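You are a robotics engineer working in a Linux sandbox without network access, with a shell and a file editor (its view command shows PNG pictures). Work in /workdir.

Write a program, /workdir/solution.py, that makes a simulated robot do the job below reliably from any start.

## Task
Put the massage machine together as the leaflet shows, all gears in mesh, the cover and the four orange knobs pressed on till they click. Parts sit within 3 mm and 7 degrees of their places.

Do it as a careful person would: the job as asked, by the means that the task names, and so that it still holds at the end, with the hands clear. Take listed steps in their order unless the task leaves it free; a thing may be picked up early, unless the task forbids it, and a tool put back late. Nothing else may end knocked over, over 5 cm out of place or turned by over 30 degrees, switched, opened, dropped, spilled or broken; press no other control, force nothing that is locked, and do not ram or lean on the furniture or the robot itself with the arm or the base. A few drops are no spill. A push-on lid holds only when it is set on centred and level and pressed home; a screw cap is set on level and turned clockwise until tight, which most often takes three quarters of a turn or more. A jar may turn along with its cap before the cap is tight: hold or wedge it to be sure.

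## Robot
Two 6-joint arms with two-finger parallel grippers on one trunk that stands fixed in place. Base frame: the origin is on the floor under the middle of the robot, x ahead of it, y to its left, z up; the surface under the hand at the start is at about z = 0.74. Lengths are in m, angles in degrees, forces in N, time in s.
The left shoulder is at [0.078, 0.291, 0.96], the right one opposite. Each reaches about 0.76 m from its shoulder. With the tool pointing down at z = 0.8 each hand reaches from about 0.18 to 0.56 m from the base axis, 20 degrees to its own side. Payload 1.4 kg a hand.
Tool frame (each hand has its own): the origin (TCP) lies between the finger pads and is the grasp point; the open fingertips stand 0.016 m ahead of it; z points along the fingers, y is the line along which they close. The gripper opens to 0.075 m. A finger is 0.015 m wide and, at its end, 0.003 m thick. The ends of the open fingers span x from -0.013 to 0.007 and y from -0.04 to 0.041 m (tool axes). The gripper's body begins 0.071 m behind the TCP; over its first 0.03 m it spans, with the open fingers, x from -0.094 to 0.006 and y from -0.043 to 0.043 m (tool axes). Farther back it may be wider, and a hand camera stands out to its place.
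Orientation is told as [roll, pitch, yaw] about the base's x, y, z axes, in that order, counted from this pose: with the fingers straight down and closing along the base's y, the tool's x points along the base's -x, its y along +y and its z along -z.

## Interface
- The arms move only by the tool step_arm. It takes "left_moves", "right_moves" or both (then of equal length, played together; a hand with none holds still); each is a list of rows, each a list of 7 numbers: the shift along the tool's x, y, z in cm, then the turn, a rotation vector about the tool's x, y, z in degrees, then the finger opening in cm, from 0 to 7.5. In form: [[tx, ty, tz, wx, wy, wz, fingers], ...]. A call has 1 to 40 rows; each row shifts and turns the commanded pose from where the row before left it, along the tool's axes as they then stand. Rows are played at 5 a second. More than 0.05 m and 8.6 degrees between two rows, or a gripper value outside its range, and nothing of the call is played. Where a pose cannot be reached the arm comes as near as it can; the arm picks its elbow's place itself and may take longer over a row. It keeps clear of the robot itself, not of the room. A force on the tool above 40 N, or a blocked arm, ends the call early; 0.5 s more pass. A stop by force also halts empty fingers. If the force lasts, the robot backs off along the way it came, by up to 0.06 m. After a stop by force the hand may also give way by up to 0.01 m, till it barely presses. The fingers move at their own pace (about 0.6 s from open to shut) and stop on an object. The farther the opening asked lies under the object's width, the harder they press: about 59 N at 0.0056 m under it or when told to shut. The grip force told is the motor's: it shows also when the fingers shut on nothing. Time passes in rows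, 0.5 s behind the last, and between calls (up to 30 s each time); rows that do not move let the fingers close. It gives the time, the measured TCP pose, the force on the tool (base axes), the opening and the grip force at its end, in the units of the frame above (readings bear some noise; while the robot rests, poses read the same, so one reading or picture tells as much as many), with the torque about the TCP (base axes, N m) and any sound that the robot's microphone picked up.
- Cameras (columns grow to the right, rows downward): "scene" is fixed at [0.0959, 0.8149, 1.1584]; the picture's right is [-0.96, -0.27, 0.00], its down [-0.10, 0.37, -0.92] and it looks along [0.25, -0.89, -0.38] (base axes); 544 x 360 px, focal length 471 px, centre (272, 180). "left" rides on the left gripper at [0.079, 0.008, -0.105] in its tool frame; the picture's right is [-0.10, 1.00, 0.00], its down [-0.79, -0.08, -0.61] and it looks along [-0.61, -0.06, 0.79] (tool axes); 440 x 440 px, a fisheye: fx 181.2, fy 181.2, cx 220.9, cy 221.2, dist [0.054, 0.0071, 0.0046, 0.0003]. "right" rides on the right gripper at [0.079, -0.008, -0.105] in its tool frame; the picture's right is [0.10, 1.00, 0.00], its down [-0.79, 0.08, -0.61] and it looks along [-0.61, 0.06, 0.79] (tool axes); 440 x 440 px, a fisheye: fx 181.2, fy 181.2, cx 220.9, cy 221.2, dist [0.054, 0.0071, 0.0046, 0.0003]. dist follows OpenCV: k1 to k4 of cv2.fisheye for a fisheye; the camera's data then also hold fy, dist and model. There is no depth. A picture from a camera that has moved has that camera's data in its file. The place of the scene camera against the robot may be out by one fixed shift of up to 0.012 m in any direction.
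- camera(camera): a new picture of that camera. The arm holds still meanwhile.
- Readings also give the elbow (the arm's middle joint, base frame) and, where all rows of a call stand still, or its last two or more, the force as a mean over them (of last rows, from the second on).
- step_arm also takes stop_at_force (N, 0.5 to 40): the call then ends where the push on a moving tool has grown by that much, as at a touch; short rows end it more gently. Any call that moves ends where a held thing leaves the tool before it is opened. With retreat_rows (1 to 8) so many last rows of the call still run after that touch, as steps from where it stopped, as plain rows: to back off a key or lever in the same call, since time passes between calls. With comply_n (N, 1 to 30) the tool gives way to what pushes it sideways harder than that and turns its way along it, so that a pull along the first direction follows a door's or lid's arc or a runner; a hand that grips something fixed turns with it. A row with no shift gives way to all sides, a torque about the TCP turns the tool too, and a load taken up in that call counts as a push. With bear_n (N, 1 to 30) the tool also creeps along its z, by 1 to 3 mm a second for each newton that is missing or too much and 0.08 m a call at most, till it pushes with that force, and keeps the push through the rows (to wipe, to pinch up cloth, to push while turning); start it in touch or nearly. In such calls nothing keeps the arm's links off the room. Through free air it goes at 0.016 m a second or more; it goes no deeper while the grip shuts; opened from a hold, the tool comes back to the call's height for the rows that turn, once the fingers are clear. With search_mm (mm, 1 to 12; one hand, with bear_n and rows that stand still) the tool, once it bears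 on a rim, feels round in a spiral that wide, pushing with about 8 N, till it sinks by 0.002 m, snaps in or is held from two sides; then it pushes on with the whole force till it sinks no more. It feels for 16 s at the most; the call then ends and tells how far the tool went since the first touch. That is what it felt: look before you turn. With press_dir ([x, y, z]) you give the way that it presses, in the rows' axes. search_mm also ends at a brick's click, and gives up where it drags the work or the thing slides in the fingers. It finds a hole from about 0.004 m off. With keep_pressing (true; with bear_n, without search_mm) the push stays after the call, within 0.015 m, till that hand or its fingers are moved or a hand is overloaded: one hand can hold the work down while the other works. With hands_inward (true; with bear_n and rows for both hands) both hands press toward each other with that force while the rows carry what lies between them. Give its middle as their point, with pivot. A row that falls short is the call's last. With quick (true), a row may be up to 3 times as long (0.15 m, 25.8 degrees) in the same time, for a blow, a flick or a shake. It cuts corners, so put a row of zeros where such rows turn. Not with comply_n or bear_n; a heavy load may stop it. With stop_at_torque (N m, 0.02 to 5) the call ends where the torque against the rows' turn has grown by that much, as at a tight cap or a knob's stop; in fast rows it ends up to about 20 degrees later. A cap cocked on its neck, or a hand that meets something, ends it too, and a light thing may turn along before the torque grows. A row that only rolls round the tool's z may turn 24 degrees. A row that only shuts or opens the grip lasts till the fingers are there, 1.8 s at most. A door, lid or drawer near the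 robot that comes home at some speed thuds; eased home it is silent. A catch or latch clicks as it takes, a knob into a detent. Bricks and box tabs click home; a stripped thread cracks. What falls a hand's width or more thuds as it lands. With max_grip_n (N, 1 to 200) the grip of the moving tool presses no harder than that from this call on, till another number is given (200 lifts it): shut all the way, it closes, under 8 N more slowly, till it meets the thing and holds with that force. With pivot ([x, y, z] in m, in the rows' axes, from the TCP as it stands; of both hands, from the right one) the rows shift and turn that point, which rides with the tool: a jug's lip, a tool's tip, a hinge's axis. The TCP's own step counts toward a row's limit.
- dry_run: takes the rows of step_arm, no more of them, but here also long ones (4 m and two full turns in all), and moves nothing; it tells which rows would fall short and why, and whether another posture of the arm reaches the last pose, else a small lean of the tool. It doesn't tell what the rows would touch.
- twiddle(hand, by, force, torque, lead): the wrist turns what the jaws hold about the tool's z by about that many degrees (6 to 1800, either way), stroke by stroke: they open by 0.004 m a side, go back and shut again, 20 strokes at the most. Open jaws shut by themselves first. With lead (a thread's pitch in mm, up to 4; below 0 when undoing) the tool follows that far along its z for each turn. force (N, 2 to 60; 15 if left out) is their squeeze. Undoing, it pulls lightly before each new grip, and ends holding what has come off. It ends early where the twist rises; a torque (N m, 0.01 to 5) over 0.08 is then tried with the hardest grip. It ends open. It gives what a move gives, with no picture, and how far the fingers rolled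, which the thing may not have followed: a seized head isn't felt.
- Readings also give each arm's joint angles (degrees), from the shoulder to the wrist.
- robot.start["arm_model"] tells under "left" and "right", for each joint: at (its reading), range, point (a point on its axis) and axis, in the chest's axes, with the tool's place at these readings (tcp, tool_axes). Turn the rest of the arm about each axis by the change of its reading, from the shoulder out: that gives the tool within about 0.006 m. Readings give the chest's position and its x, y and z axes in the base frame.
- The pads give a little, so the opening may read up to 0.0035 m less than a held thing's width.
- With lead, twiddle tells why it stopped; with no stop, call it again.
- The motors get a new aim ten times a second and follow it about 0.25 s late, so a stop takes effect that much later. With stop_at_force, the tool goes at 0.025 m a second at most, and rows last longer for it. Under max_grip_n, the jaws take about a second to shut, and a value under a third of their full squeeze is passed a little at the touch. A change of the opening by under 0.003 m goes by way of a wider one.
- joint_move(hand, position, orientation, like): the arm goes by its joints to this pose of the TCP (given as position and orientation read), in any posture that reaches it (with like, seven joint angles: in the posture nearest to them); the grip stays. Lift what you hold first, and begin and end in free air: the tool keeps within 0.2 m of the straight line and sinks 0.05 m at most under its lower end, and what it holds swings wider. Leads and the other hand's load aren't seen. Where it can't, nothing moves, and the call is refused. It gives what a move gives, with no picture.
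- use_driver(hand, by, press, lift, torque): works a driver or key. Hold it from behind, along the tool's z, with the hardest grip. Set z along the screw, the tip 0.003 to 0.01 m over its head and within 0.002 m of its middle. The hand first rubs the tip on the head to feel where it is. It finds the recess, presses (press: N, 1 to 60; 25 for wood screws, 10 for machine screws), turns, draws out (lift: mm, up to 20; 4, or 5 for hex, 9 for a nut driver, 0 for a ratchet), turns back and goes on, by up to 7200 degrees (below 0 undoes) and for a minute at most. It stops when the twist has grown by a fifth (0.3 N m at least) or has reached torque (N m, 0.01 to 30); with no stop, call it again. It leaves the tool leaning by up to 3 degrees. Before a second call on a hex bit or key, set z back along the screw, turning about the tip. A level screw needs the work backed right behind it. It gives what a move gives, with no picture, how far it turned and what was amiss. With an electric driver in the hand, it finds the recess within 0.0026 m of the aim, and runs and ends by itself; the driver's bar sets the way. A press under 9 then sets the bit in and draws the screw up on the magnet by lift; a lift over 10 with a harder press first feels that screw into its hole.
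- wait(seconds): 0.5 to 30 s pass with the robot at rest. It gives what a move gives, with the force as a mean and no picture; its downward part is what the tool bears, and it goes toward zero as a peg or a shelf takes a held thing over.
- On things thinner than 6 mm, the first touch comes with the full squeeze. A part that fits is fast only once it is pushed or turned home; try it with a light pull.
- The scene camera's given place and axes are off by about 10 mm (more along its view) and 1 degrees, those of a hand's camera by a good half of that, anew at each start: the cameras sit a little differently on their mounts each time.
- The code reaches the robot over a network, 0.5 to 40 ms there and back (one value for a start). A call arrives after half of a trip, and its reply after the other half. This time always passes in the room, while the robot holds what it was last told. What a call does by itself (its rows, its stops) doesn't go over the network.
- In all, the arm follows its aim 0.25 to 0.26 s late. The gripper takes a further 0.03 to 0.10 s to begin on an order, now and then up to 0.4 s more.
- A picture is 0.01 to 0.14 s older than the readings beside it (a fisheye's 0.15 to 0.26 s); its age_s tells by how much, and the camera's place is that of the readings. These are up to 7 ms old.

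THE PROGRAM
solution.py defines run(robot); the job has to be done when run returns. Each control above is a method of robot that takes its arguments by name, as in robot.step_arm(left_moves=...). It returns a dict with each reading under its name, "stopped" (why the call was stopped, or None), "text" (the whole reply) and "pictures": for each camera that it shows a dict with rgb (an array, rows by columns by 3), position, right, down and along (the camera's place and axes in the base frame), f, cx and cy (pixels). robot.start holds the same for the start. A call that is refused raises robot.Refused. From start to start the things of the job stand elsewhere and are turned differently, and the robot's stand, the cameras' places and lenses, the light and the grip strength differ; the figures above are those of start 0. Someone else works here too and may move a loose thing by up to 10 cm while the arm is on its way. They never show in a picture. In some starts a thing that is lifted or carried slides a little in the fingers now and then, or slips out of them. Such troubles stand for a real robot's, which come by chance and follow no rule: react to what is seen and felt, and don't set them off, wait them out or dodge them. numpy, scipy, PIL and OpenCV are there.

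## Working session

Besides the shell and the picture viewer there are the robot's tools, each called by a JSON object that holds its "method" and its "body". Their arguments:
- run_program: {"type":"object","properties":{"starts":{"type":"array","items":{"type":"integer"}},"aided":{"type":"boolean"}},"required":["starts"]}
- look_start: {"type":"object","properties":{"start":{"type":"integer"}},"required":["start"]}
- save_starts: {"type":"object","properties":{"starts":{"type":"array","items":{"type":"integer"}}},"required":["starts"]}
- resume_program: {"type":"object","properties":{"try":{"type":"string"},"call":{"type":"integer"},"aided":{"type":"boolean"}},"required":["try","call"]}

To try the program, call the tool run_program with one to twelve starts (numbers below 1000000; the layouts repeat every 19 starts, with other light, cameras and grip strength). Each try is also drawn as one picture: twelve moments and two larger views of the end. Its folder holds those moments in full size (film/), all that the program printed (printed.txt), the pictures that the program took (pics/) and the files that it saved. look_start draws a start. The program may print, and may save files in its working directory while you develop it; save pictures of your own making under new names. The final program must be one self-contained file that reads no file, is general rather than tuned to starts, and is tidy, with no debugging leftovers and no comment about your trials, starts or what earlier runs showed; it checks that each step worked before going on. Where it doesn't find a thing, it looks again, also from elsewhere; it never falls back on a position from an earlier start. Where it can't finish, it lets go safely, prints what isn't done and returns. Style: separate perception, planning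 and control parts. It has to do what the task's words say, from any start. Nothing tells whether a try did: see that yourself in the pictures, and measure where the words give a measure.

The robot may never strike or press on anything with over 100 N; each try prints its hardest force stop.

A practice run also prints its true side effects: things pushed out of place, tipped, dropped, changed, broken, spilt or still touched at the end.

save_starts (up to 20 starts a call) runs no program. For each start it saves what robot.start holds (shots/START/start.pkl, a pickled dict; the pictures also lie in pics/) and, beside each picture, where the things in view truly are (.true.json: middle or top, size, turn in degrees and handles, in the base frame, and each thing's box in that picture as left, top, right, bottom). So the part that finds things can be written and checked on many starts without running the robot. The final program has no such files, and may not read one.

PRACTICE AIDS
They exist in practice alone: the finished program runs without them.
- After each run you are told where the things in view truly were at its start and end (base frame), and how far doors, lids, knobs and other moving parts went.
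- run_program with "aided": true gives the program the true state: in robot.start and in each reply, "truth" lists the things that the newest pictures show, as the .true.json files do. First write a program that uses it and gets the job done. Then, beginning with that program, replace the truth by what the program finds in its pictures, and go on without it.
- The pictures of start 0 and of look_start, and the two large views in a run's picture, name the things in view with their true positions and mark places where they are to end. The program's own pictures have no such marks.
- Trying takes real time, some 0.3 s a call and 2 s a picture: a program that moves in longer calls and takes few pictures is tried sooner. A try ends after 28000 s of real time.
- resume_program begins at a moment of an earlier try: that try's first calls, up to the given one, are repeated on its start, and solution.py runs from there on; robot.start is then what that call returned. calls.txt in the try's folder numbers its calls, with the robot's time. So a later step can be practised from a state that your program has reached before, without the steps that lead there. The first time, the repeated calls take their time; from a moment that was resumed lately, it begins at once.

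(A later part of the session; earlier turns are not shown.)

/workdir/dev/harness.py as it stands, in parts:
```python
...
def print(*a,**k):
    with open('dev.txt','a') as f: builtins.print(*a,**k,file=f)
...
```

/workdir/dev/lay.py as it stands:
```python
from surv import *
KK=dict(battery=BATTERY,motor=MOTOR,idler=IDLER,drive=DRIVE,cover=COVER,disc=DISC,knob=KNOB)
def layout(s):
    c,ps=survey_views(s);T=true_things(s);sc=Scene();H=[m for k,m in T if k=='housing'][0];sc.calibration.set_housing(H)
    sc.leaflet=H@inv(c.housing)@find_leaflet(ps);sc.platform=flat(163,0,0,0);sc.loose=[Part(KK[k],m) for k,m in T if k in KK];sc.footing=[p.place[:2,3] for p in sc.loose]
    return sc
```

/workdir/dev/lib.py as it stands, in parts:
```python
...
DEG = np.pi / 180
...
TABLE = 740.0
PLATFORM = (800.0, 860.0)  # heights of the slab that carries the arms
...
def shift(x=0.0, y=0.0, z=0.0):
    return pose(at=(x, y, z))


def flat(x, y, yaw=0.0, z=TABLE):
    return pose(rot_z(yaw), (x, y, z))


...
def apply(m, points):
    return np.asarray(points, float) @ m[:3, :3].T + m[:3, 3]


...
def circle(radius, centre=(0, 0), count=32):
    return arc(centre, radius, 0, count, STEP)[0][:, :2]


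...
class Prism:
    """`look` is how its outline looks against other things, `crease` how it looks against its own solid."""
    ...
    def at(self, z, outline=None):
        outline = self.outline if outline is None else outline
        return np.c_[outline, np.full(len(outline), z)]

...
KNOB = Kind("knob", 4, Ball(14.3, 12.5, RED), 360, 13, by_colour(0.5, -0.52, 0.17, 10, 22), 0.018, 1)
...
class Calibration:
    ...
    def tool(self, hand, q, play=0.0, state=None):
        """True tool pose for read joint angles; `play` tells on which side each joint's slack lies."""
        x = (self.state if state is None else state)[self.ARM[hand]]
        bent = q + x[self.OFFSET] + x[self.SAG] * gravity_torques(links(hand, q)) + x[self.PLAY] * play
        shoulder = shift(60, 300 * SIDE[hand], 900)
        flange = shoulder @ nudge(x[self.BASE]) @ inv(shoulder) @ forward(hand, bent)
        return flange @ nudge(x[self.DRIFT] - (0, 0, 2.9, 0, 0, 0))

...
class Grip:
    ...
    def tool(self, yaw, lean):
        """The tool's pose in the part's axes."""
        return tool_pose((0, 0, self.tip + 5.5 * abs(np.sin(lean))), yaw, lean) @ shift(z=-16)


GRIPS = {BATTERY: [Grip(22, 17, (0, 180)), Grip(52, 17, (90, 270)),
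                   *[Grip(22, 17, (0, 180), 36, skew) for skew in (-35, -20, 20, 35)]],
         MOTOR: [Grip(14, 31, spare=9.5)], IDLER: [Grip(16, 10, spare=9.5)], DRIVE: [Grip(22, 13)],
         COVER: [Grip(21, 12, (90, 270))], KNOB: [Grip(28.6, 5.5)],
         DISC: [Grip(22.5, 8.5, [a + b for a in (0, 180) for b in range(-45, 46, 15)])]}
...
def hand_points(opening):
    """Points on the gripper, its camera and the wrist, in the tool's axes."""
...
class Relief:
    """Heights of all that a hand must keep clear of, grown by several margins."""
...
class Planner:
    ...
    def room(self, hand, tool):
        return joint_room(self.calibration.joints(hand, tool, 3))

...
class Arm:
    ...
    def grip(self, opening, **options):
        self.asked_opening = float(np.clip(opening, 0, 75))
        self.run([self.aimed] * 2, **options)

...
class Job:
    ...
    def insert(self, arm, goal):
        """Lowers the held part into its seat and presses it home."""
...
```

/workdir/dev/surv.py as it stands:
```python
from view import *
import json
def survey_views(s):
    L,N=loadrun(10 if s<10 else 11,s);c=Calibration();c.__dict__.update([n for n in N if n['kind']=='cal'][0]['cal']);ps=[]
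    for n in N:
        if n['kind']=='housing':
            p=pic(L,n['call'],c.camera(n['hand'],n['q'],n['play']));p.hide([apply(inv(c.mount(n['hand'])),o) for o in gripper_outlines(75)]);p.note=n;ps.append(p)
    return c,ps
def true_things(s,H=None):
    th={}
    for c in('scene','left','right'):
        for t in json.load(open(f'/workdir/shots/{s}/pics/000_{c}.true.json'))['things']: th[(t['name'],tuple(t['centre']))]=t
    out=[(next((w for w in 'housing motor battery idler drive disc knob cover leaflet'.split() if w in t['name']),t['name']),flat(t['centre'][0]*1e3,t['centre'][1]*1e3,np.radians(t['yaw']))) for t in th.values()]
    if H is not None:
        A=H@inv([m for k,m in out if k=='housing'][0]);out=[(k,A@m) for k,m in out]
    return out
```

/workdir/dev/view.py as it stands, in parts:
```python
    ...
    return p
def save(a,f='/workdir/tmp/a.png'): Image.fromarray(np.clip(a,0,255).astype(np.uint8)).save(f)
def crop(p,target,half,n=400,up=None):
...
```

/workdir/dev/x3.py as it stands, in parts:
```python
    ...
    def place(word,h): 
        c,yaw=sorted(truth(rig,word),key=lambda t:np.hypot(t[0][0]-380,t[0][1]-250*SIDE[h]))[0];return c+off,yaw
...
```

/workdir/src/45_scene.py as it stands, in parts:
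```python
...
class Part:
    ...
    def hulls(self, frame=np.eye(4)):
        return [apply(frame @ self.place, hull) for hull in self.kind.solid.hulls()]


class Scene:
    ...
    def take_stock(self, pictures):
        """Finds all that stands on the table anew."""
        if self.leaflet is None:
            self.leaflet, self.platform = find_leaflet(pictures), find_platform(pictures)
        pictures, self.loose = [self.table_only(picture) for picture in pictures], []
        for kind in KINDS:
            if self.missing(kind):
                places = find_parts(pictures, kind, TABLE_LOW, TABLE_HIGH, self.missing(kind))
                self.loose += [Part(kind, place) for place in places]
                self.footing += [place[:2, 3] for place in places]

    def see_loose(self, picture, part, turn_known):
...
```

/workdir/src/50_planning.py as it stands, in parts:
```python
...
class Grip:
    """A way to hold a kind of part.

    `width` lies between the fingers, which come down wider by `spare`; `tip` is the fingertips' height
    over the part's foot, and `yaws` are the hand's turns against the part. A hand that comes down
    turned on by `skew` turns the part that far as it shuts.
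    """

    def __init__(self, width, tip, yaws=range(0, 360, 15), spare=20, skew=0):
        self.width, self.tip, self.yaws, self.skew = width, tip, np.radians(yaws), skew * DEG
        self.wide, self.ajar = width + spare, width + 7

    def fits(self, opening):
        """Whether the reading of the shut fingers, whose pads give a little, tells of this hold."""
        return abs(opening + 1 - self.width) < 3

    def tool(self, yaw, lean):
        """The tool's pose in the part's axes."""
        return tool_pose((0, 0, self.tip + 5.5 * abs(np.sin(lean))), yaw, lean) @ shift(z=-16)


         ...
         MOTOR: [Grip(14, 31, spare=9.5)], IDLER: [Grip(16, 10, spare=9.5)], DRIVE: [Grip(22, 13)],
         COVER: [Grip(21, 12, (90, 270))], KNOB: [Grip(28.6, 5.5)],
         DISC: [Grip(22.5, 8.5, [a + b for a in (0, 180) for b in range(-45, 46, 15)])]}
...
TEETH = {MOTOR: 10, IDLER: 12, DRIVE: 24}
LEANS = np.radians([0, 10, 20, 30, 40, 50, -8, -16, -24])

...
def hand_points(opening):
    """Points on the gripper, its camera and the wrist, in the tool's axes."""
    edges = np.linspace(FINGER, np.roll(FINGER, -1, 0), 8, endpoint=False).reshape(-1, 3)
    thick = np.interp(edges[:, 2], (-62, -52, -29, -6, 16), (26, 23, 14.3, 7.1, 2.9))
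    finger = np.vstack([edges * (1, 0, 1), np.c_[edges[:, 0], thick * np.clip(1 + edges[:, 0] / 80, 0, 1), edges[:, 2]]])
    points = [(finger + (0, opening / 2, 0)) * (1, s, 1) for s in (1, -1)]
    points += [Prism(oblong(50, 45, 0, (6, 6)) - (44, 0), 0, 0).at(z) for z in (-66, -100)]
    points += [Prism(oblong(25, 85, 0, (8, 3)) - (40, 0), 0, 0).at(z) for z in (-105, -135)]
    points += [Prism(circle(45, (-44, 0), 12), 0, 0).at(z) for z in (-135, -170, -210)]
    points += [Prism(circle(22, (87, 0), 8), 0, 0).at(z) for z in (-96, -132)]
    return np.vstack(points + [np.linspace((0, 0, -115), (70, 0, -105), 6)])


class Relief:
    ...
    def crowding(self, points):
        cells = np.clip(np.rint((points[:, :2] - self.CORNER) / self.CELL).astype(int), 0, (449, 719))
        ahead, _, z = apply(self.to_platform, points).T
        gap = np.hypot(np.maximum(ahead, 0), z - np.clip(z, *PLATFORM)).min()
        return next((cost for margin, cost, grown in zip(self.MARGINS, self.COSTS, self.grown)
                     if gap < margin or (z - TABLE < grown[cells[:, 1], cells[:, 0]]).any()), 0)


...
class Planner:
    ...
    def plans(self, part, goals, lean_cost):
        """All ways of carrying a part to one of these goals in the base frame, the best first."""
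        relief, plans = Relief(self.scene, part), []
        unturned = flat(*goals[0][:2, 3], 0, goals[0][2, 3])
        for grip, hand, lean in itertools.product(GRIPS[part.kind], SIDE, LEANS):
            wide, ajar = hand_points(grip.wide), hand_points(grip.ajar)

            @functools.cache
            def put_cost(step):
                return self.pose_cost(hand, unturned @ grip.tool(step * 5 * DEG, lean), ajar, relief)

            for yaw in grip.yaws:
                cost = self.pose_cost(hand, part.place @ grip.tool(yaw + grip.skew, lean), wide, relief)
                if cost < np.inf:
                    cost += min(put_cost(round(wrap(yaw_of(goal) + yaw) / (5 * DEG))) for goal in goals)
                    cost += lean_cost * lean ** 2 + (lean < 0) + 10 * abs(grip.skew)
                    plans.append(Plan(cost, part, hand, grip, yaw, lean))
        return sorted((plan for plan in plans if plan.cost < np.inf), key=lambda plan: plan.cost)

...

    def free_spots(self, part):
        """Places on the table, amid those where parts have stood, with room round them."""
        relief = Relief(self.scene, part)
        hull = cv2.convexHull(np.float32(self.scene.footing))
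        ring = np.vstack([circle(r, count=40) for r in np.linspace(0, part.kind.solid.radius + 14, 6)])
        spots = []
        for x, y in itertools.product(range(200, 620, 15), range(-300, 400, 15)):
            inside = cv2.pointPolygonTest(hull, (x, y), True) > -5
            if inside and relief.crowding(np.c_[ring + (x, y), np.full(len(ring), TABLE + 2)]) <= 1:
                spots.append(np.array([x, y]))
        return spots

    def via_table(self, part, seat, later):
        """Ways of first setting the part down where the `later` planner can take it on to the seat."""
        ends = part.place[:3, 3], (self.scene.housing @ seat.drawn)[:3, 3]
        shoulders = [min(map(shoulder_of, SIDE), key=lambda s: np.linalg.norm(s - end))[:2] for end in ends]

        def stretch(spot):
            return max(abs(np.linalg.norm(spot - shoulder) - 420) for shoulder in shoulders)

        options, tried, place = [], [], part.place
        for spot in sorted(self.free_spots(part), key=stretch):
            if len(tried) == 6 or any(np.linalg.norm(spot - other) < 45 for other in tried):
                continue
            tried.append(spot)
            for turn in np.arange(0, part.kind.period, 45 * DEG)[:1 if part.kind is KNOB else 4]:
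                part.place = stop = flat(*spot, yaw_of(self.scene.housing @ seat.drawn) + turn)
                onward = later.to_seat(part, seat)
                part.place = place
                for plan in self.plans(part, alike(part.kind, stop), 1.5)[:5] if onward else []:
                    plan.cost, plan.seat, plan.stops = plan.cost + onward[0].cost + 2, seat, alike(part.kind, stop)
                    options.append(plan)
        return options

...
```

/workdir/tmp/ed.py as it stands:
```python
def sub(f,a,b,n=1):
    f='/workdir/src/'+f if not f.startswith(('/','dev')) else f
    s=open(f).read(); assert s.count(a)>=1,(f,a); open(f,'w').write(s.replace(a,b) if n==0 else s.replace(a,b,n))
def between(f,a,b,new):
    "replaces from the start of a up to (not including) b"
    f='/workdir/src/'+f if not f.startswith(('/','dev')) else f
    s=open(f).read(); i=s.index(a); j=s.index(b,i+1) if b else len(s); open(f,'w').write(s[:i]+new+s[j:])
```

```bash
cd /workdir; export OMP_NUM_THREADS=1 OPENBLAS_NUM_THREADS=1; cat > tmp/p3.py <<'E'
import sys;sys.path.insert(0,'dev')
from lay import *
sc=layout(3);pl=Planner(sc)
for part in [p for p in sc.loose if p.kind is KNOB and p.place[0,3]<200]:
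    rel=Relief(sc,part);g=GRIPS[KNOB][0];pts=hand_points(g.wide)
    h='left' if part.place[1,3]>100 else 'right'
    for lean in (-16,-8,0,10):
        o=[]
        for yaw in range(-90,91,15):
            t=flat(*part.place[:2,3])@g.tool(yaw*DEG,lean*DEG);P=apply(t,pts)
            ahead,_,z=apply(rel.to_platform,P).T;gap=np.hypot(np.maximum(ahead,0),z-np.clip(z,*PLATFORM)).min()
            cells=np.rint((P[:,:2]-rel.CORNER)/2).astype(int);m=(z-TABLE-rel.grown[0][cells[:,1],cells[:,0]]).min()
            o.append(f"{yaw}:{gap:.0f}/{m:.0f}/{pl.room(h,t)/DEG:.0f}")
        print(part.place[:2,3],lean,*o)
E
python tmp/p3.py
```

```text
[179. 140.] -16 -90:0/4/46 -75:0/4/49 -60:0/-12/49 -45:0/-20/49 -30:2/-20/49 -15:13/-17/46 0:13/-15/42 15:13/-17/37 30:2/-20/32 45:0/4/25 60:0/4/19 75:0/4/12 90:0/4/-3
[179. 140.] -8 -90:0/4/39 -75:0/4/41 -60:0/-1/42 -45:0/-12/42 -30:0/-12/41 -15:6/-8/39 0:6/-5/36 15:6/-12/32 30:0/-12/28 45:0/-12/23 60:0/4/19 75:0/4/8 90:0/4/-10
[179. 140.] 0 -90:0/4/32 -75:0/4/33 -60:0/4/33 -45:0/-2/33 -30:0/-2/33 -15:0/4/31 0:0/4/30 15:0/2/28 30:0/-2/25 45:0/4/22 60:0/4/17 75:0/4/1 90:0/4/-16
[179. 140.] 10 -90:0/4/23 -75:0/4/23 -60:0/4/23 -45:0/4/23 -30:0/4/23 -15:0/4/23 0:0/4/23 15:0/4/23 30:0/4/23 45:0/4/23 60:0/4/8 75:0/4/-8 90:0/4/-23
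[188. -21.] -16 -90:0/4/-29 -75:0/4/-10 -60:0/-20/8 -45:0/-23/25 -30:11/-23/40 -15:13/-20/53 0:13/-17/47 15:13/-20/41 30:11/-23/37 45:0/-23/34 60:0/-20/33 75:0/-3/33 90:0/4/35
[188. -21.] -8 -90:0/4/-31 -75:0/4/-13 -60:0/-12/4 -45:0/-15/20 -30:3/-15/36 -15:6/-12/50 0:6/-8/53 15:6/-12/50 30:3/-15/47 45:0/-15/45 60:0/-15/44 75:0/4/45 90:0/4/46
[188. -21.] 0 -90:0/4/-33 -75:0/4/-16 -60:0/2/-0 -45:0/-6/16 -30:0/-6/31 -15:0/-2/46 0:0/2/55 15:0/-2/58 30:0/-6/57 45:0/-6/56 60:0/-2/56 75:0/4/56 90:0/4/56
[188. -21.] 10 -90:0/4/-36 -75:0/4/-21 -60:0/4/-6 -45:0/4/10 -30:0/4/25 -15:0/4/40 0:0/4/50 15:0/4/49 30:0/4/49 45:0/4/49 60:0/4/49 75:0/4/49 90:0/4/49
```

```bash
cd /workdir; export OMP_NUM_THREADS=1 OPENBLAS_NUM_THREADS=1; python - <<'E'
import sys;sys.path.insert(0,'/workdir/tmp')
from ed import *
f='50_planning.py'
sub(f,'''    turned on by `skew` turns the part that far as it shuts.
    """

    def __init__(self, width, tip, yaws=range(0, 360, 15), spare=20, skew=0):
        self.width, self.tip, self.yaws, self.skew = width, tip, np.radians(yaws), skew * DEG
        self.wide, self.ajar = width + spare, width + 7
''','''    turned on by `skew` turns the part that far as it shuts. The part's axis lies `back` of the fingertips'.
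    """

    def __init__(self, width, tip, yaws=range(0, 360, 15), spare=20, skew=0, back=0):
        self.width, self.tip, self.yaws, self.skew, self.back = width, tip, np.radians(yaws), skew * DEG, back
        self.wide, self.ajar = width + spare, width + 7
        self.cost = 10 * abs(self.skew) + back / 2
''')
sub(f,'yaw, lean) @ shift(z=-16)','yaw, lean) @ shift(self.back, 0, -16)')
sub(f,'KNOB: [Grip(28.6, 5.5)],','KNOB: [Grip(28.6, 5.5), Grip(28.6, 9.5, back=3)],')
sub(f,'(lean < 0) + 10 * abs(grip.skew)','(lean < 0) + grip.cost')
sub(f,'50, -8, -16, -24])','50, -4, -8, -16, -24])')
sub(f,'''    points += [Prism(circle(22, (87, 0), 8), 0, 0).at(z) for z in (-96, -132)]
''','''    points += [[(x, y, z) for x, z in ((88, -97), (68, -112), (106, -117), (86, -133)) for y in (-22, 0, 22)]]
''')
between(f,'    def free_spots(self','    def via_table','''    def free_spots(self, part):
        """Places on the table, amid those where things have stood, with room round them."""
        relief = Relief(self.scene, part)
        hull = cv2.convexHull(np.float32(self.scene.footing))
        grid = [np.array(at) for at in itertools.product(range(200, 660, 12), range(-400, 400, 12))
                if cv2.pointPolygonTest(hull, at, True) > 0.5 * part.kind.solid.radius]
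        for room in (14, 4):
            ring = np.vstack([circle(r, count=40) for r in np.linspace(0, part.kind.solid.radius + room, 6)])
            spots = [at for at in grid if relief.crowding(np.c_[ring + at, np.full(len(ring), TABLE + 2)]) <= 1]
            if len(spots) > 20:
                break
        return spots

''')
f='45_scene.py'
sub(f,'''                self.footing += [place[:2, 3] for place in places]
''','''        self.footing += [point[:2] for part in self.loose for point in np.vstack(part.hulls())]
''')
sub('/workdir/dev/lay.py','sc.footing=[p.place[:2,3] for p in sc.loose]','sc.footing=[q[:2] for p in sc.loose for q in np.vstack(p.hulls())]')
sub('/workdir/dev/lay.py','flat(163','flat(161')
sub('/workdir/tmp/p2.py','sc.footing=[p.place[:2,3] for p in sc.loose]','sc.footing=[q[:2] for p in sc.loose for q in np.vstack(p.hulls())]')
sub('/workdir/tmp/p2.py','flat(163','flat(161')
E
./build.sh dev/none.py; (python tmp/p2.py 3 11 > tmp/o1 2>&1 & python tmp/p2.py 8 9 > tmp/o2 2>&1; wait); cat tmp/o1 tmp/o2
```

```text
3 batR0w:0.3 motL0:0.0 idlL0:1.0 idlR10:1.3 [move knob [179. 140.] 5.8 -4 to [476. 248.]] [move knob [188. -21.] 5.8 -4 to [428.  44.]] driL0:0.3 driR0:0.3 covR0:0.0 disL0:1.0 disL-8:2.5 knoL0:0.3 knoL0:0.3 knoL0:0.3 knoL-8:1.8 39
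11 batR50s:8.5* motR30:3.3 idlL20:2.2 idlR20:2.9 driL30:3.7 driR30:4.6 covR10:0.3 disL10:1.3 disR20:2.2 knoL10:0.6 knoR10:1.1 knoR0:1.3 knoR30:3.0 39
8 batR0w:0.3 motR0:0.2 idlL0:1.0 idlR0:1.0 [move knob [190. -21.] 6.8 0 to [428.  -4.]] driL0:0.3 driR0:1.0 covR0:0.0 disL0:1.0 disR0:1.4 knoL0:0.3 knoL0:0.6 knoR0:1.3 knoR-8:1.8 29
9 batR40:3.6* motR20:1.5 idlR20:2.2 idlR50:5.6* driL40:4.2* driR40:3.6* covR10:0.3 disL30:3.7 disL50:4.7* knoR20:1.5 knoR0:1.5 knoR10:0.6 knoL20:3.1* 90
```

{"method": "run_program", "body": {"starts": [0,3,7,10,11,13], "aided": true}}

```text
start 0: the program ran to its end; ended at 511 s after 345 calls; force stops 0; side effects: none; picture: runs/021_start0/film.png
truly, at the start (base frame, m): machine housing middle [0.361, 0.04, 0.765], turned -90.0 degrees; gear motor middle [0.522, -0.121, 0.76], turned 42.0 degrees; battery pack middle [0.498, -0.191, 0.757], turned 132.0 degrees; idler gear middle [0.561, 0.234, 0.75], turned -72.0 degrees; drive gear middle [0.439, 0.347, 0.761], turned -103.0 degrees; kneading disc middle [0.424, 0.213, 0.751], turned -93.0 degrees; idler gear middle [0.688, -0.163, 0.75], turned -63.0 degrees; drive gear middle [0.517, 0.023, 0.761], turned -70.0 degrees; kneading disc middle [0.294, 0.31, 0.751], turned 76.0 degrees; massage knob middle [0.233, 0.223, 0.753], turned 96.0 degrees; massage knob middle [0.247, 0.153, 0.753], turned 87.0 degrees; massage knob middle [0.216, -0.078, 0.753], turned 108.0 degrees; massage knob middle [0.428, -0.14, 0.753], turned 3.0 degrees; machine cover middle [0.303, -0.236, 0.752], turned 100.0 degrees; machine leaflet middle [0.71, 0.09, 0.873], turned -92.0 degrees
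truly, at the end (base frame, m): machine housing middle [0.361, 0.04, 0.765], turned -90.0 degrees; kneading disc middle [0.361, -0.02, 0.809], turned -175.0 degrees; kneading disc middle [0.361, 0.1, 0.809], turned 89.0 degrees; massage knob middle [0.361, 0.128, 0.819], turned -68.0 degrees; massage knob middle [0.332, -0.022, 0.819], turned -158.0 degrees; massage knob middle [0.389, -0.018, 0.819], turned 136.0 degrees; massage knob middle [0.36, 0.071, 0.819], turned 95.0 degrees; machine cover middle [0.361, 0.04, 0.798], turned 90.0 degrees; green plug middle [0.459, -0.624, 0.748], turned 1.0 degrees; black plug middle [0.543, -0.626, 0.748], turned 1.0 degrees

start 3: the program ran to its end; ended at 1037 s after 690 calls; force stops 0; side effects: none; picture: runs/021_start3/film.png
truly, at the start (base frame, m): machine housing middle [0.312, 0.049, 0.765], turned -88.0 degrees; gear motor middle [0.435, 0.051, 0.76], turned -83.0 degrees; battery pack middle [0.544, -0.244, 0.757], turned -5.0 degrees; idler gear middle [0.474, 0.216, 0.75], turned -73.0 degrees; drive gear middle [0.463, 0.127, 0.761], turned -75.0 degrees; kneading disc middle [0.352, 0.252, 0.751], turned -90.0 degrees; idler gear middle [0.445, -0.233, 0.75], turned -77.0 degrees; drive gear middle [0.458, -0.144, 0.761], turned -114.0 degrees; kneading disc middle [0.225, 0.304, 0.751], turned -17.0 degrees; massage knob middle [0.537, 0.279, 0.753], turned -67.0 degrees; massage knob middle [0.179, 0.14, 0.753], turned 106.0 degrees; massage knob middle [0.206, 0.213, 0.753], turned 65.0 degrees; massage knob middle [0.188, -0.021, 0.753], turned 20.0 degrees; machine cover middle [0.267, -0.185, 0.752], turned 4.0 degrees; machine leaflet middle [0.642, 0.023, 0.873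], turned -84.0 degrees
truly, at the end (base frame, m): machine housing middle [0.31, 0.049, 0.765], turned -88.0 degrees; kneading disc middle [0.308, 0.108, 0.809], turned -87.0 degrees; kneading disc middle [0.313, -0.012, 0.809], turned 9.0 degrees; massage knob middle [0.309, 0.08, 0.819], turned 146.0 degrees; massage knob middle [0.306, 0.137, 0.819], turned 113.0 degrees; massage knob middle [0.284, -0.016, 0.819], turned -82.0 degrees; massage knob middle [0.341, -0.007, 0.819], turned -35.0 degrees; machine cover middle [0.31, 0.049, 0.798], turned 92.0 degrees; green plug middle [0.409, -0.624, 0.748], turned 1.0 degrees; black plug middle [0.493, -0.626, 0.748], turned 1.0 degrees; yellow plug middle [0.579, -0.624, 0.748], turned 179.0 degrees

start 7: the program ran to its end; ended at 715 s after 433 calls; force stops 0; side effects: none; picture: runs/021_start7/film.png
truly, at the start (base frame, m): machine housing middle [0.453, -0.203, 0.765], turned -88.0 degrees; gear motor middle [0.631, 0.106, 0.76], turned 128.0 degrees; battery pack middle [0.611, -0.067, 0.757], turned 3.0 degrees; idler gear middle [0.492, 0.171, 0.75], turned -112.0 degrees; drive gear middle [0.614, 0.015, 0.761], turned 0.0 degrees; kneading disc middle [0.488, 0.025, 0.751], turned -90.0 degrees; idler gear middle [0.595, -0.143, 0.75], turned 126.0 degrees; drive gear middle [0.719, -0.43, 0.761], turned -105.0 degrees; kneading disc middle [0.372, 0.089, 0.751], turned -68.0 degrees; massage knob middle [0.313, -0.175, 0.753], turned 87.0 degrees; massage knob middle [0.398, -0.015, 0.753], turned 37.0 degrees; massage knob middle [0.33, -0.002, 0.753], turned 56.0 degrees; massage knob middle [0.32, -0.119, 0.753], turned -129.0 degrees; machine cover middle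 [0.474, -0.443, 0.752], turned 171.0 degrees
truly, at the end (base frame, m): machine housing middle [0.452, -0.202, 0.765], turned -88.0 degrees; battery pack middle [0.409, -0.204, 0.764], turned -88.0 degrees; idler gear middle [0.453, -0.217, 0.777], turned -148.0 degrees; drive gear middle [0.45, -0.142, 0.788], turned 3.0 degrees; kneading disc middle [0.455, -0.262, 0.809], turned -171.0 degrees; kneading disc middle [0.449, -0.142, 0.809], turned 94.0 degrees; massage knob middle [0.427, -0.267, 0.819], turned 87.0 degrees; massage knob middle [0.451, -0.17, 0.819], turned 133.0 degrees; massage knob middle [0.448, -0.113, 0.819], turned 134.0 degrees; massage knob middle [0.483, -0.258, 0.819], turned 97.0 degrees; machine cover middle [0.452, -0.202, 0.798], turned 93.0 degrees

start 10: the program ran to its end; ended at 481 s after 338 calls; force stops 0; side effects: none; picture: runs/021_start10/film.png
truly, at the start (base frame, m): machine housing middle [0.411, -0.01, 0.765], turned -90.0 degrees; gear motor middle [0.553, 0.002, 0.76], turned -104.0 degrees; battery pack middle [0.541, -0.241, 0.757], turned -22.0 degrees; idler gear middle [0.434, 0.274, 0.75], turned 170.0 degrees; drive gear middle [0.591, 0.273, 0.761], turned 75.0 degrees; kneading disc middle [0.431, 0.179, 0.751], turned -94.0 degrees; idler gear middle [0.49, -0.171, 0.75], turned 59.0 degrees; drive gear middle [0.596, -0.086, 0.761], turned -72.0 degrees; kneading disc middle [0.312, 0.213, 0.751], turned -172.0 degrees; massage knob middle [0.593, 0.197, 0.753], turned 128.0 degrees; massage knob middle [0.296, 0.06, 0.753], turned 34.0 degrees; massage knob middle [0.292, -0.043, 0.753], turned 85.0 degrees; massage knob middle [0.281, -0.118, 0.753], turned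 74.0 degrees; machine cover middle [0.347, -0.296, 0.752], turned 174.0 degrees
truly, at the end (base frame, m): machine housing middle [0.411, -0.01, 0.765], turned -90.0 degrees; kneading disc middle [0.411, -0.071, 0.809], turned -171.0 degrees; kneading disc middle [0.411, 0.051, 0.809], turned -94.0 degrees; massage knob middle [0.383, -0.075, 0.819], turned 126.0 degrees; massage knob middle [0.439, -0.066, 0.819], turned -115.0 degrees; massage knob middle [0.409, 0.022, 0.819], turned 143.0 degrees; massage knob middle [0.413, 0.079, 0.819], turned -39.0 degrees; machine cover middle [0.411, -0.01, 0.798], turned 90.0 degrees; green plug middle [0.509, -0.674, 0.748], turned 1.0 degrees

start 11: the program ran to its end; ended at 688 s after 463 calls; force stops 0; side effects: none; picture: runs/021_start11/film.png
truly, at the start (base frame, m): machine housing middle [0.454, -0.046, 0.765], turned -90.0 degrees; gear motor middle [0.588, -0.023, 0.76], turned -39.0 degrees; battery pack middle [0.723, -0.332, 0.757], turned 137.0 degrees; idler gear middle [0.59, 0.192, 0.75], turned -105.0 degrees; drive gear middle [0.615, 0.108, 0.761], turned -29.0 degrees; kneading disc middle [0.479, 0.175, 0.751], turned -101.0 degrees; idler gear middle [0.619, -0.3, 0.75], turned -91.0 degrees; drive gear middle [0.635, -0.114, 0.761], turned -78.0 degrees; kneading disc middle [0.37, 0.125, 0.751], turned -90.0 degrees; massage knob middle [0.33, 0.018, 0.753], turned 69.0 degrees; massage knob middle [0.317, -0.058, 0.753], turned 122.0 degrees; massage knob middle [0.372, 0.201, 0.753], turned 88.0 degrees; massage knob middle [0.335, -0.13, 0.753], turned 145.0 degrees; machine cover middle [0.46, -0.278, 0.752], turned 9.0 degrees
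truly, at the end (base frame, m): machine housing middle [0.455, -0.046, 0.765], turned -90.0 degrees; kneading disc middle [0.455, 0.015, 0.809], turned 90.0 degrees; kneading disc middle [0.454, -0.106, 0.809], turned -169.0 degrees; massage knob middle [0.426, -0.112, 0.819], turned -66.0 degrees; massage knob middle [0.455, -0.014, 0.819], turned -164.0 degrees; massage knob middle [0.455, 0.043, 0.819], turned 166.0 degrees; massage knob middle [0.482, -0.101, 0.819], turned 158.0 degrees; machine cover middle [0.455, -0.046, 0.798], turned 90.0 degrees

start 13: the program ran to its end; ended at 553 s after 383 calls; force stops 0; side effects: none; picture: runs/021_start13/film.png
truly, at the start (base frame, m): machine housing middle [0.361, -0.01, 0.765], turned -90.0 degrees; gear motor middle [0.545, 0.192, 0.76], turned 43.0 degrees; battery pack middle [0.494, -0.338, 0.757], turned -88.0 degrees; idler gear middle [0.498, -0.071, 0.75], turned 83.0 degrees; drive gear middle [0.509, 0.093, 0.761], turned -95.0 degrees; kneading disc middle [0.42, 0.329, 0.751], turned 179.0 degrees; idler gear middle [0.595, -0.289, 0.75], turned 113.0 degrees; drive gear middle [0.508, -0.163, 0.761], turned -35.0 degrees; kneading disc middle [0.257, 0.177, 0.751], turned -89.0 degrees; massage knob middle [0.339, 0.301, 0.753], turned -147.0 degrees; massage knob middle [0.382, 0.15, 0.753], turned -13.0 degrees; massage knob middle [0.226, -0.018, 0.753], turned -35.0 degrees; massage knob middle [0.248, -0.086, 0.753], turned 96.0 degrees; machine cover middle [0.324, -0.217, 0.752], turned -2.0 degrees; machine leaflet middle [0.697, 0.056, 0.873], turned -89.0 degrees
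truly, at the end (base frame, m): machine housing middle [0.361, -0.01, 0.765], turned -90.0 degrees; kneading disc middle [0.361, -0.07, 0.809], turned -172.0 degrees; kneading disc middle [0.361, 0.05, 0.809], turned 87.0 degrees; massage knob middle [0.362, 0.079, 0.819], turned -72.0 degrees; massage knob middle [0.359, 0.022, 0.819], turned -149.0 degrees; massage knob middle [0.39, -0.066, 0.819], turned -110.0 degrees; massage knob middle [0.333, -0.075, 0.819], turned -87.0 degrees; machine cover middle [0.361, -0.01, 0.798], turned -90.0 degrees; green plug middle [0.459, -0.674, 0.748], turned 1.0 degrees; black plug middle [0.543, -0.676, 0.748], turned 1.0 degrees
```

```bash
cd /workdir; cp -r src src_v2; python dev/sum.py 21; tail -3 runs/021_start0/printed.txt | cut -c1-600; ls runs/021_start0
```

```text
0:  batR0w:b motR0:b idlL0:b idlR50*: idlR0:b driL0:b driL20:b covR0:nnb!b disL0:b disL0:b knoR10:b [NOTE press]! knoL10:bn [NOTE press]! knoL10:b [NOTE press]! knoR-8:!b
3:  {missing ['drive gear']} batR0w:b motL0:b idlL0:bw idlR0:b knoR-4*:lg knoR-4*:lg driR10:b [no drive gear was found within reach] driL0:b covR0:hnnbwnhbwnhbwnhbwnhbwnhbw [the cover does not go in]nb covR0:<#350{'stopped': 'stopped in row 1 (right hand): the held thing left the to> [a part slipped out of the right hand] covR10:hnnbwnbwnhbwnhbwnbwn [step_arm was refused: row 1 steps farther than a row can; nothing move]nb covL20:nhhnhnbwnb!w disL0:b disL-8:b knoL0:b [NOTE press]! knoL0:b [NOTE press]! knoL0:b [NOTE press]! knoL-8:lgb [NOTE press]!
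7:  batR30*: batR0w:bw motL40*: motR0:b idlR20:b idlL0*: idlR0:b driR40*: driR20:b [the drive gear does not keep its place] driR50*:g driR0:b covR0:nn!b disR0:b disR20:b knoR0:!b knoR0:!b knoR0:b [NOTE press]! knoR10:b [NOTE press]!
10:  batR0w:b motR30:b idlR0:b idlL10:b driL20:b driR30:b covR0:nn!b disL0:b disL20:b knoL0:b [NOTE press]! knoL0:!b knoL20:bw [NOTE press]! knoR0:!b
11:  batR50*:g batR20w:b motR30:b idlR20:b idlL20:b driL30:b driR30:b covR10:<#188{'stopped': 'stopped in row 8 (right hand): the held thing left the to> [a part slipped out of the right hand] covR10:nn!b disL10:nnnnn [the machine was not seen]nb disR20:bwbw disL10:bw knoL0:b [NOTE press]! knoR10:b [NOTE press]! knoR0:b [NOTE press]! knoR10:bwb [NOTE press]!
13:  batR0w:bwb motL20:b idlR0:b idlR20:b knoL20*:lg driR0:b driL10:b covR0:nn!b disL0:b disL10:b knoL0:b [NOTE press]! knoL0:!b knoR10:b [NOTE press]! knoR10:g [the knob cannot be put in as it is held] knoR10:lgb [NOTE press]!
calls.txt
dev.txt
film
film.png
log.pkl
pics
printed.txt
solution.py
```

View /workdir/runs/021_start3/film.png

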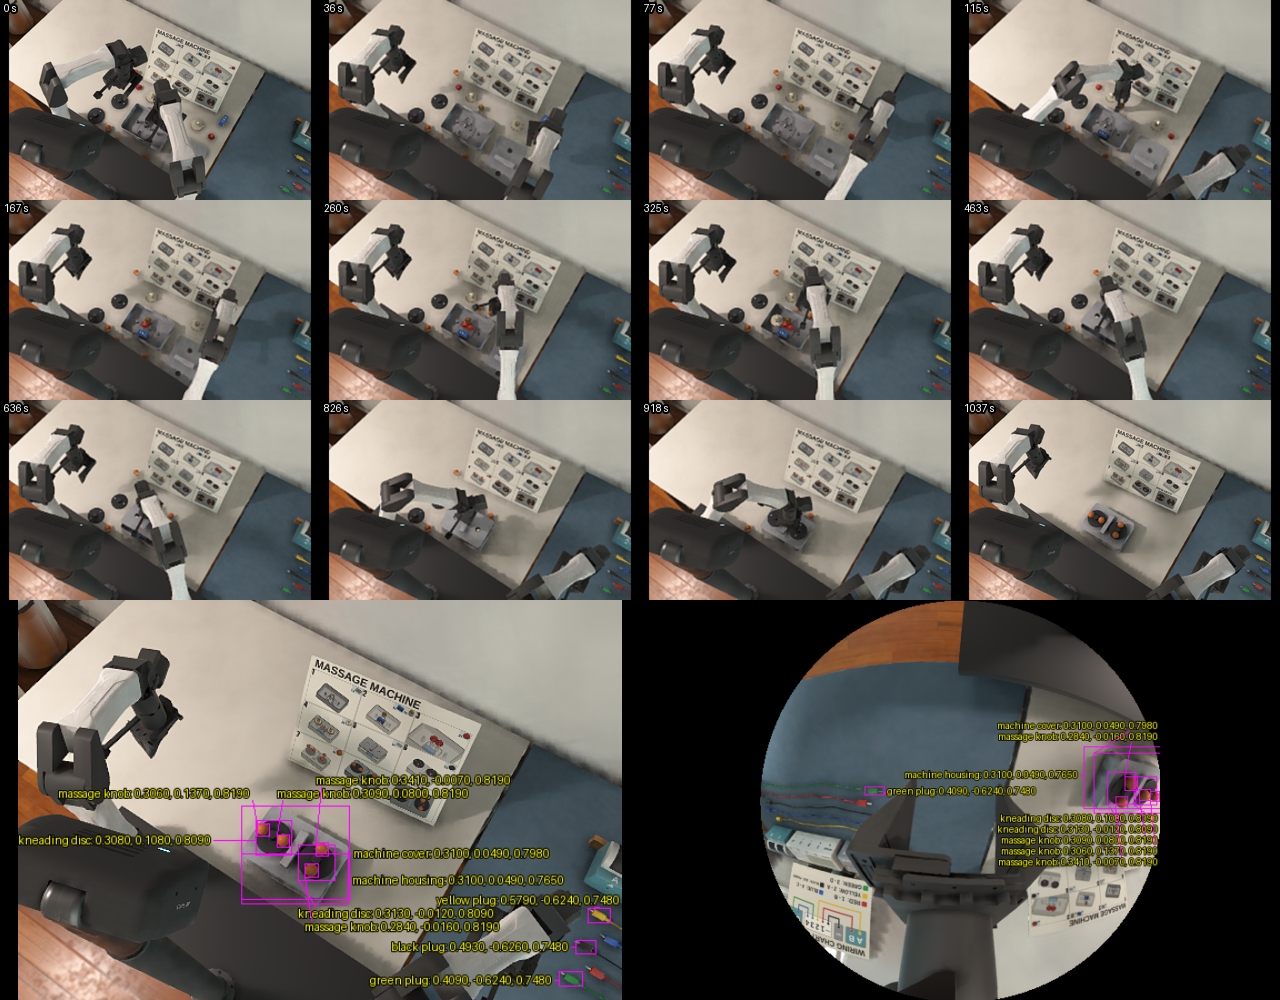

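```bash
cd /workdir; awk '/PICK cover/{f=1} f' runs/021_start3/dev.txt | grep -v "trim" | head -62 | cut -c1-150
```

```text
#251 t398 PICK cover right lean 0 heading 95 width 21 cost 0.3 
  #253 loose True [ 267.2 -177.9] 6 true-est [ 0.7  2.1 -0.5 -0.   0. ]
  #255 at grasp [0.9 1.4] z -1.3
  #257 gripped True w21.6 [-0.9 -0.2 26.3]
  #260 look est [-0.9 54.2 42.4  0.1  0.1  0.2] true [-1.2 52.1 33.8  1.  15. ] F [-0.9 -1.4 -0.6] w21.2
  #260 held(not seen) est [-0.9 54.2 42.4  0.1  0.1  0.2] true [-1.2 52.1 33.8  1.  15. ] F [-0.9 -1.4 -0.6] w21.2
  #263 look(no machine) est [-1.3 13.9 28.2  1.9  0.4  0.1] true [-1.6 12.1 18.8  0.  12. ] F [ 6.5  5.8 -2.2] w21.2
  #263 held est [-1.4 13.9 28.7  2.   0.3  0.1] true [-1.6 12.1 18.8  0.  12. ] F [ 6.5  5.8 -2.2] w21.2
  #268 look(no machine) est [-1.3 13.7 26.2  2.3  0.5 -0.3] true [-1.6 12.1 17.8  0.  12. ] F [5.8 3.1 7.4] w21.2
  #268 held est [-1.3 13.3 27.6  1.3  0.5 -0.3] true [-1.6 12.1 17.8  0.  12. ] F [5.8 3.1 7.4] w21.2
  #273 bear6 est [-0.3 13.1 27.9  1.8  0.5 -0.4] true  F [-4.5 -4.8  0.5] w21.2
  #275 bear6w est [-1.1 13.3 27.6  2.   1.1 -0.5] true  F [-3.2 -5.3  0.1] w21.2
  #279 look(no machine) est [-1.3 13.7 27.2  2.4  1.5 -0.5] true [-1.5 13.1 16.8  0.  13. ] F [ 5.9 -0.3  8.6] w21.2
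  #279 held(not seen) est [-1.3 13.7 27.2  2.4  1.5 -0.5] true [-1.5 13.1 16.8  0.  13. ] F [ 5.9 -0.3  8.6] w21.2
  #284 bear6 est [-1.1 14.  28.   2.9  1.4 -0.6] true  F [2.  2.1 0.2] w21.2
  #286 bear6w est [-1.4 14.3 27.8  3.4  1.9 -0.7] true  F [ 3.6  3.6 -0.5] w21.2
  #290 look(no machine) est [-2.7 14.3 26.6  2.8  1.6 -0.6] true [-2.5 13.1 16.8  0.  13. ] F [5.7 2.  9.1] w21.2
  #290 held(not seen) est [-2.7 14.3 26.6  2.8  1.6 -0.6] true [-2.5 13.1 16.8  0.  13. ] F [5.7 2.  9.1] w21.2
  #295 bear6 est [-2.4 14.6 27.6  3.3  1.5 -0.7] true  F [0.6 0.1 0.9] w21.2
  #297 bear6w est [-2.4 14.5 27.1  3.5  1.8 -0.7] true  F [-0.6 -0.4  1.4] w21.2
  #301 look(no machine) est [-2.4 14.5 26.8  3.   1.5 -0.5] true [-2.5 13.1 16.8  0.  14. ] F [ 8.4  5.2 11. ] w21.2
  #301 held(not seen) est [-2.4 14.5 26.8  3.   1.5 -0.5] true [-2.5 13.1 16.8  0.  14. ] F [ 8.4  5.2 11. ] w21.2
  #306 bear6 est [-1.8 14.6 27.2  3.4  1.5 -0.7] true  F [1.5 0.6 0.9] w21.2
  #308 bear6w est [-1.9 14.9 27.5  3.7  1.9 -0.8] true  F [3.3 2.8 0.6] w21.2
  #312 look(no machine) est [-1.4 14.1 26.4  3.1  1.5 -0.6] true [-1.5 13.1 16.8  0.  13. ] F [4.7 0.1 8.2] w21.2
  #312 held(not seen) est [-1.4 14.1 26.4  3.1  1.5 -0.6] true [-1.5 13.1 16.8  0.  13. ] F [4.7 0.1 8.2] w21.2
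  #317 bear6 est [-1.4 14.6 27.4  3.5  1.6 -0.6] true  F [-0.5 -0.9 -1. ] w21.2
  #319 bear6w est [-1.2 14.5 27.1  3.8  1.9 -0.7] true  F [0.9 0.5 0.8] w21.2
  #323 look(no machine) est [-0.9 14.3 26.1  2.9  1.4 -0.5] true [-1.5 13.1 16.8  0.  14. ] F [8.  6.1 9.9] w21.2
  #323 held(not seen) est [-0.9 14.3 26.1  2.9  1.4 -0.5] true [-1.5 13.1 16.8  0.  14. ] F [8.  6.1 9.9] w21.2
  #328 bear6 est [ 0.  14.5 26.6  3.4  1.4 -0.7] true  F [ 1.6  1.4 -0.4] w21.2
  #330 bear6w est [-0.5 14.9 26.8  3.9  1.9 -0.6] true  F [ 1.1  2.1 -0.3] w21.2
SETBACK the cover does not go in
  #334 look(no machine) est [235.1 -58.5 -18.3  -1.1  -0.2  91.9] true [237.2 -55.3 -28.2 -87.   13. ] F [-0.1 -0.6  6.1] w21.2
  #334 held est [235.2 -58.4 -18.6  -1.3  -0.3  91.9] true [237.2 -55.3 -28.2 -87.   13. ] F [-0.1 -0.6  6.1] w21.2
  #337 bear3 est [236.  -58.3 -33.6  -1.6  -0.3  91.6] true  F [ 0.7 -0.1  0. ] w21.2
  #342 loose True [ 265.6 -181.5] 5 true-est [ 0.2  1.7 -0.8  0.1  0. ]
#342 t534 PICK cover right lean 0 heading -85 width 21 cost 1.0 
  #344 loose True [ 265.2 -181.8] 5 true-est [-0.   2.2 -0.4  0.   0. ]
  #346 at grasp [-0.5 -1.9] z -1.4
  #348 gripped True w21.6 [ 0.5  0.  26.6]
  #350 t542.8 step_arm {} {'stopped': 'stopped in row 1 (right hand): the held thing left the tool; the commanded pose is now the measured one'}
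SETBACK a part slipped out of the right hand
stock [('cov', 264, -185), ('dis', 218, 311), ('dis', 346, 260), ('kno', 427, 68), ('kno', 530, 291), ('kno', 425, -3), ('kno', 200, 219)] housing [30
  #384 loose True [ 265.1 -184.7] 6 true-est [-0.6  2.  -0.8  0.7  0. ]
#384 t604 PICK cover right lean 10 heading 96 width 21 cost 0.3 
  #386 loose True [ 265.5 -185.1] 6 true-est [-1.   1.5 -0.6  0.8  0. ]
  #387 at grasp [-0.7  1.9] z -1.0
  #389 gripped True w21.6 [ 2.1 -0.2 27.2]
  #392 look est [-3.5 59.  46.5  0.6  0.9  0.3] true [-3.1 55.1 33.8  3.  28. ] F [0.4 0.6 1.5] w21.2
  #392 held(not seen) est [-3.5 59.  46.5  0.6  0.9  0.3] true [-3.1 55.1 33.8  3.  28. ] F [0.4 0.6 1.5] w21.2
  #395 look(no machine) est [-6.  15.6 32.9  2.4  1.3 -0.6] true [-6.5 13.2 18.8  0.  15. ] F [ 5.4  3.7 -1.3] w20.9
  #395 held est [-6.2 15.5 34.   2.3  1.1  0.2] true [-6.5 13.2 18.8  0.  15. ] F [ 5.4  3.7 -1.3] w20.9
  #401 look(no machine) est [-3.3 14.4 31.8  2.7  0.9  0.1] true [-3.6 12.1 16.8  0.  13. ] F [ 6.1  3.2 10.6] w20.9
  #401 held est [-3.3 14.7 32.1  3.3  0.8  0.1] true [-3.6 12.1 16.8  0.  13. ] F [ 6.1  3.2 10.6] w20.9
  #406 bear6 est [-2.8 14.7 32.6  3.6  0.9 -0. ] true  F [0.3 0.1 1.2] w20.9
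  #408 bear6w est [-3.3 16.1 32.4  4.3  1.5  0.1] true  F [-2.6 -4.1  0.5] w20.9
  #412 look(no machine) est [-4.4 15.2 31.8  3.7  1.6 -0.1] true [-4.5 13.2 16.8  0.  14. ] F [ 3.4  3.  11.9] w20.9
  #412 held est [-4.6 14.9 31.6  3.1  1.5  0.3] true [-4.5 13.2 16.8  0.  14. ] F [ 3.4  3.  11.9] w20.9
  #417 bear6 est [-4.5 14.9 32.8  3.3  1.6  0.2] true  F [2.2 2.1 1.2] w20.9
  #419 bear6w est [-6.4 16.6 32.8  3.9  2.2  0.2] true  F [-2.3 -3.4 -0.3] w20.9
  #423 look(no machine) est [-6.1 15.3 31.9  3.4  1.9 -0.1] true [-5.5 13.2 16.8  0.  14. ] F [ 4.2  2.8 12.8] w20.9
```

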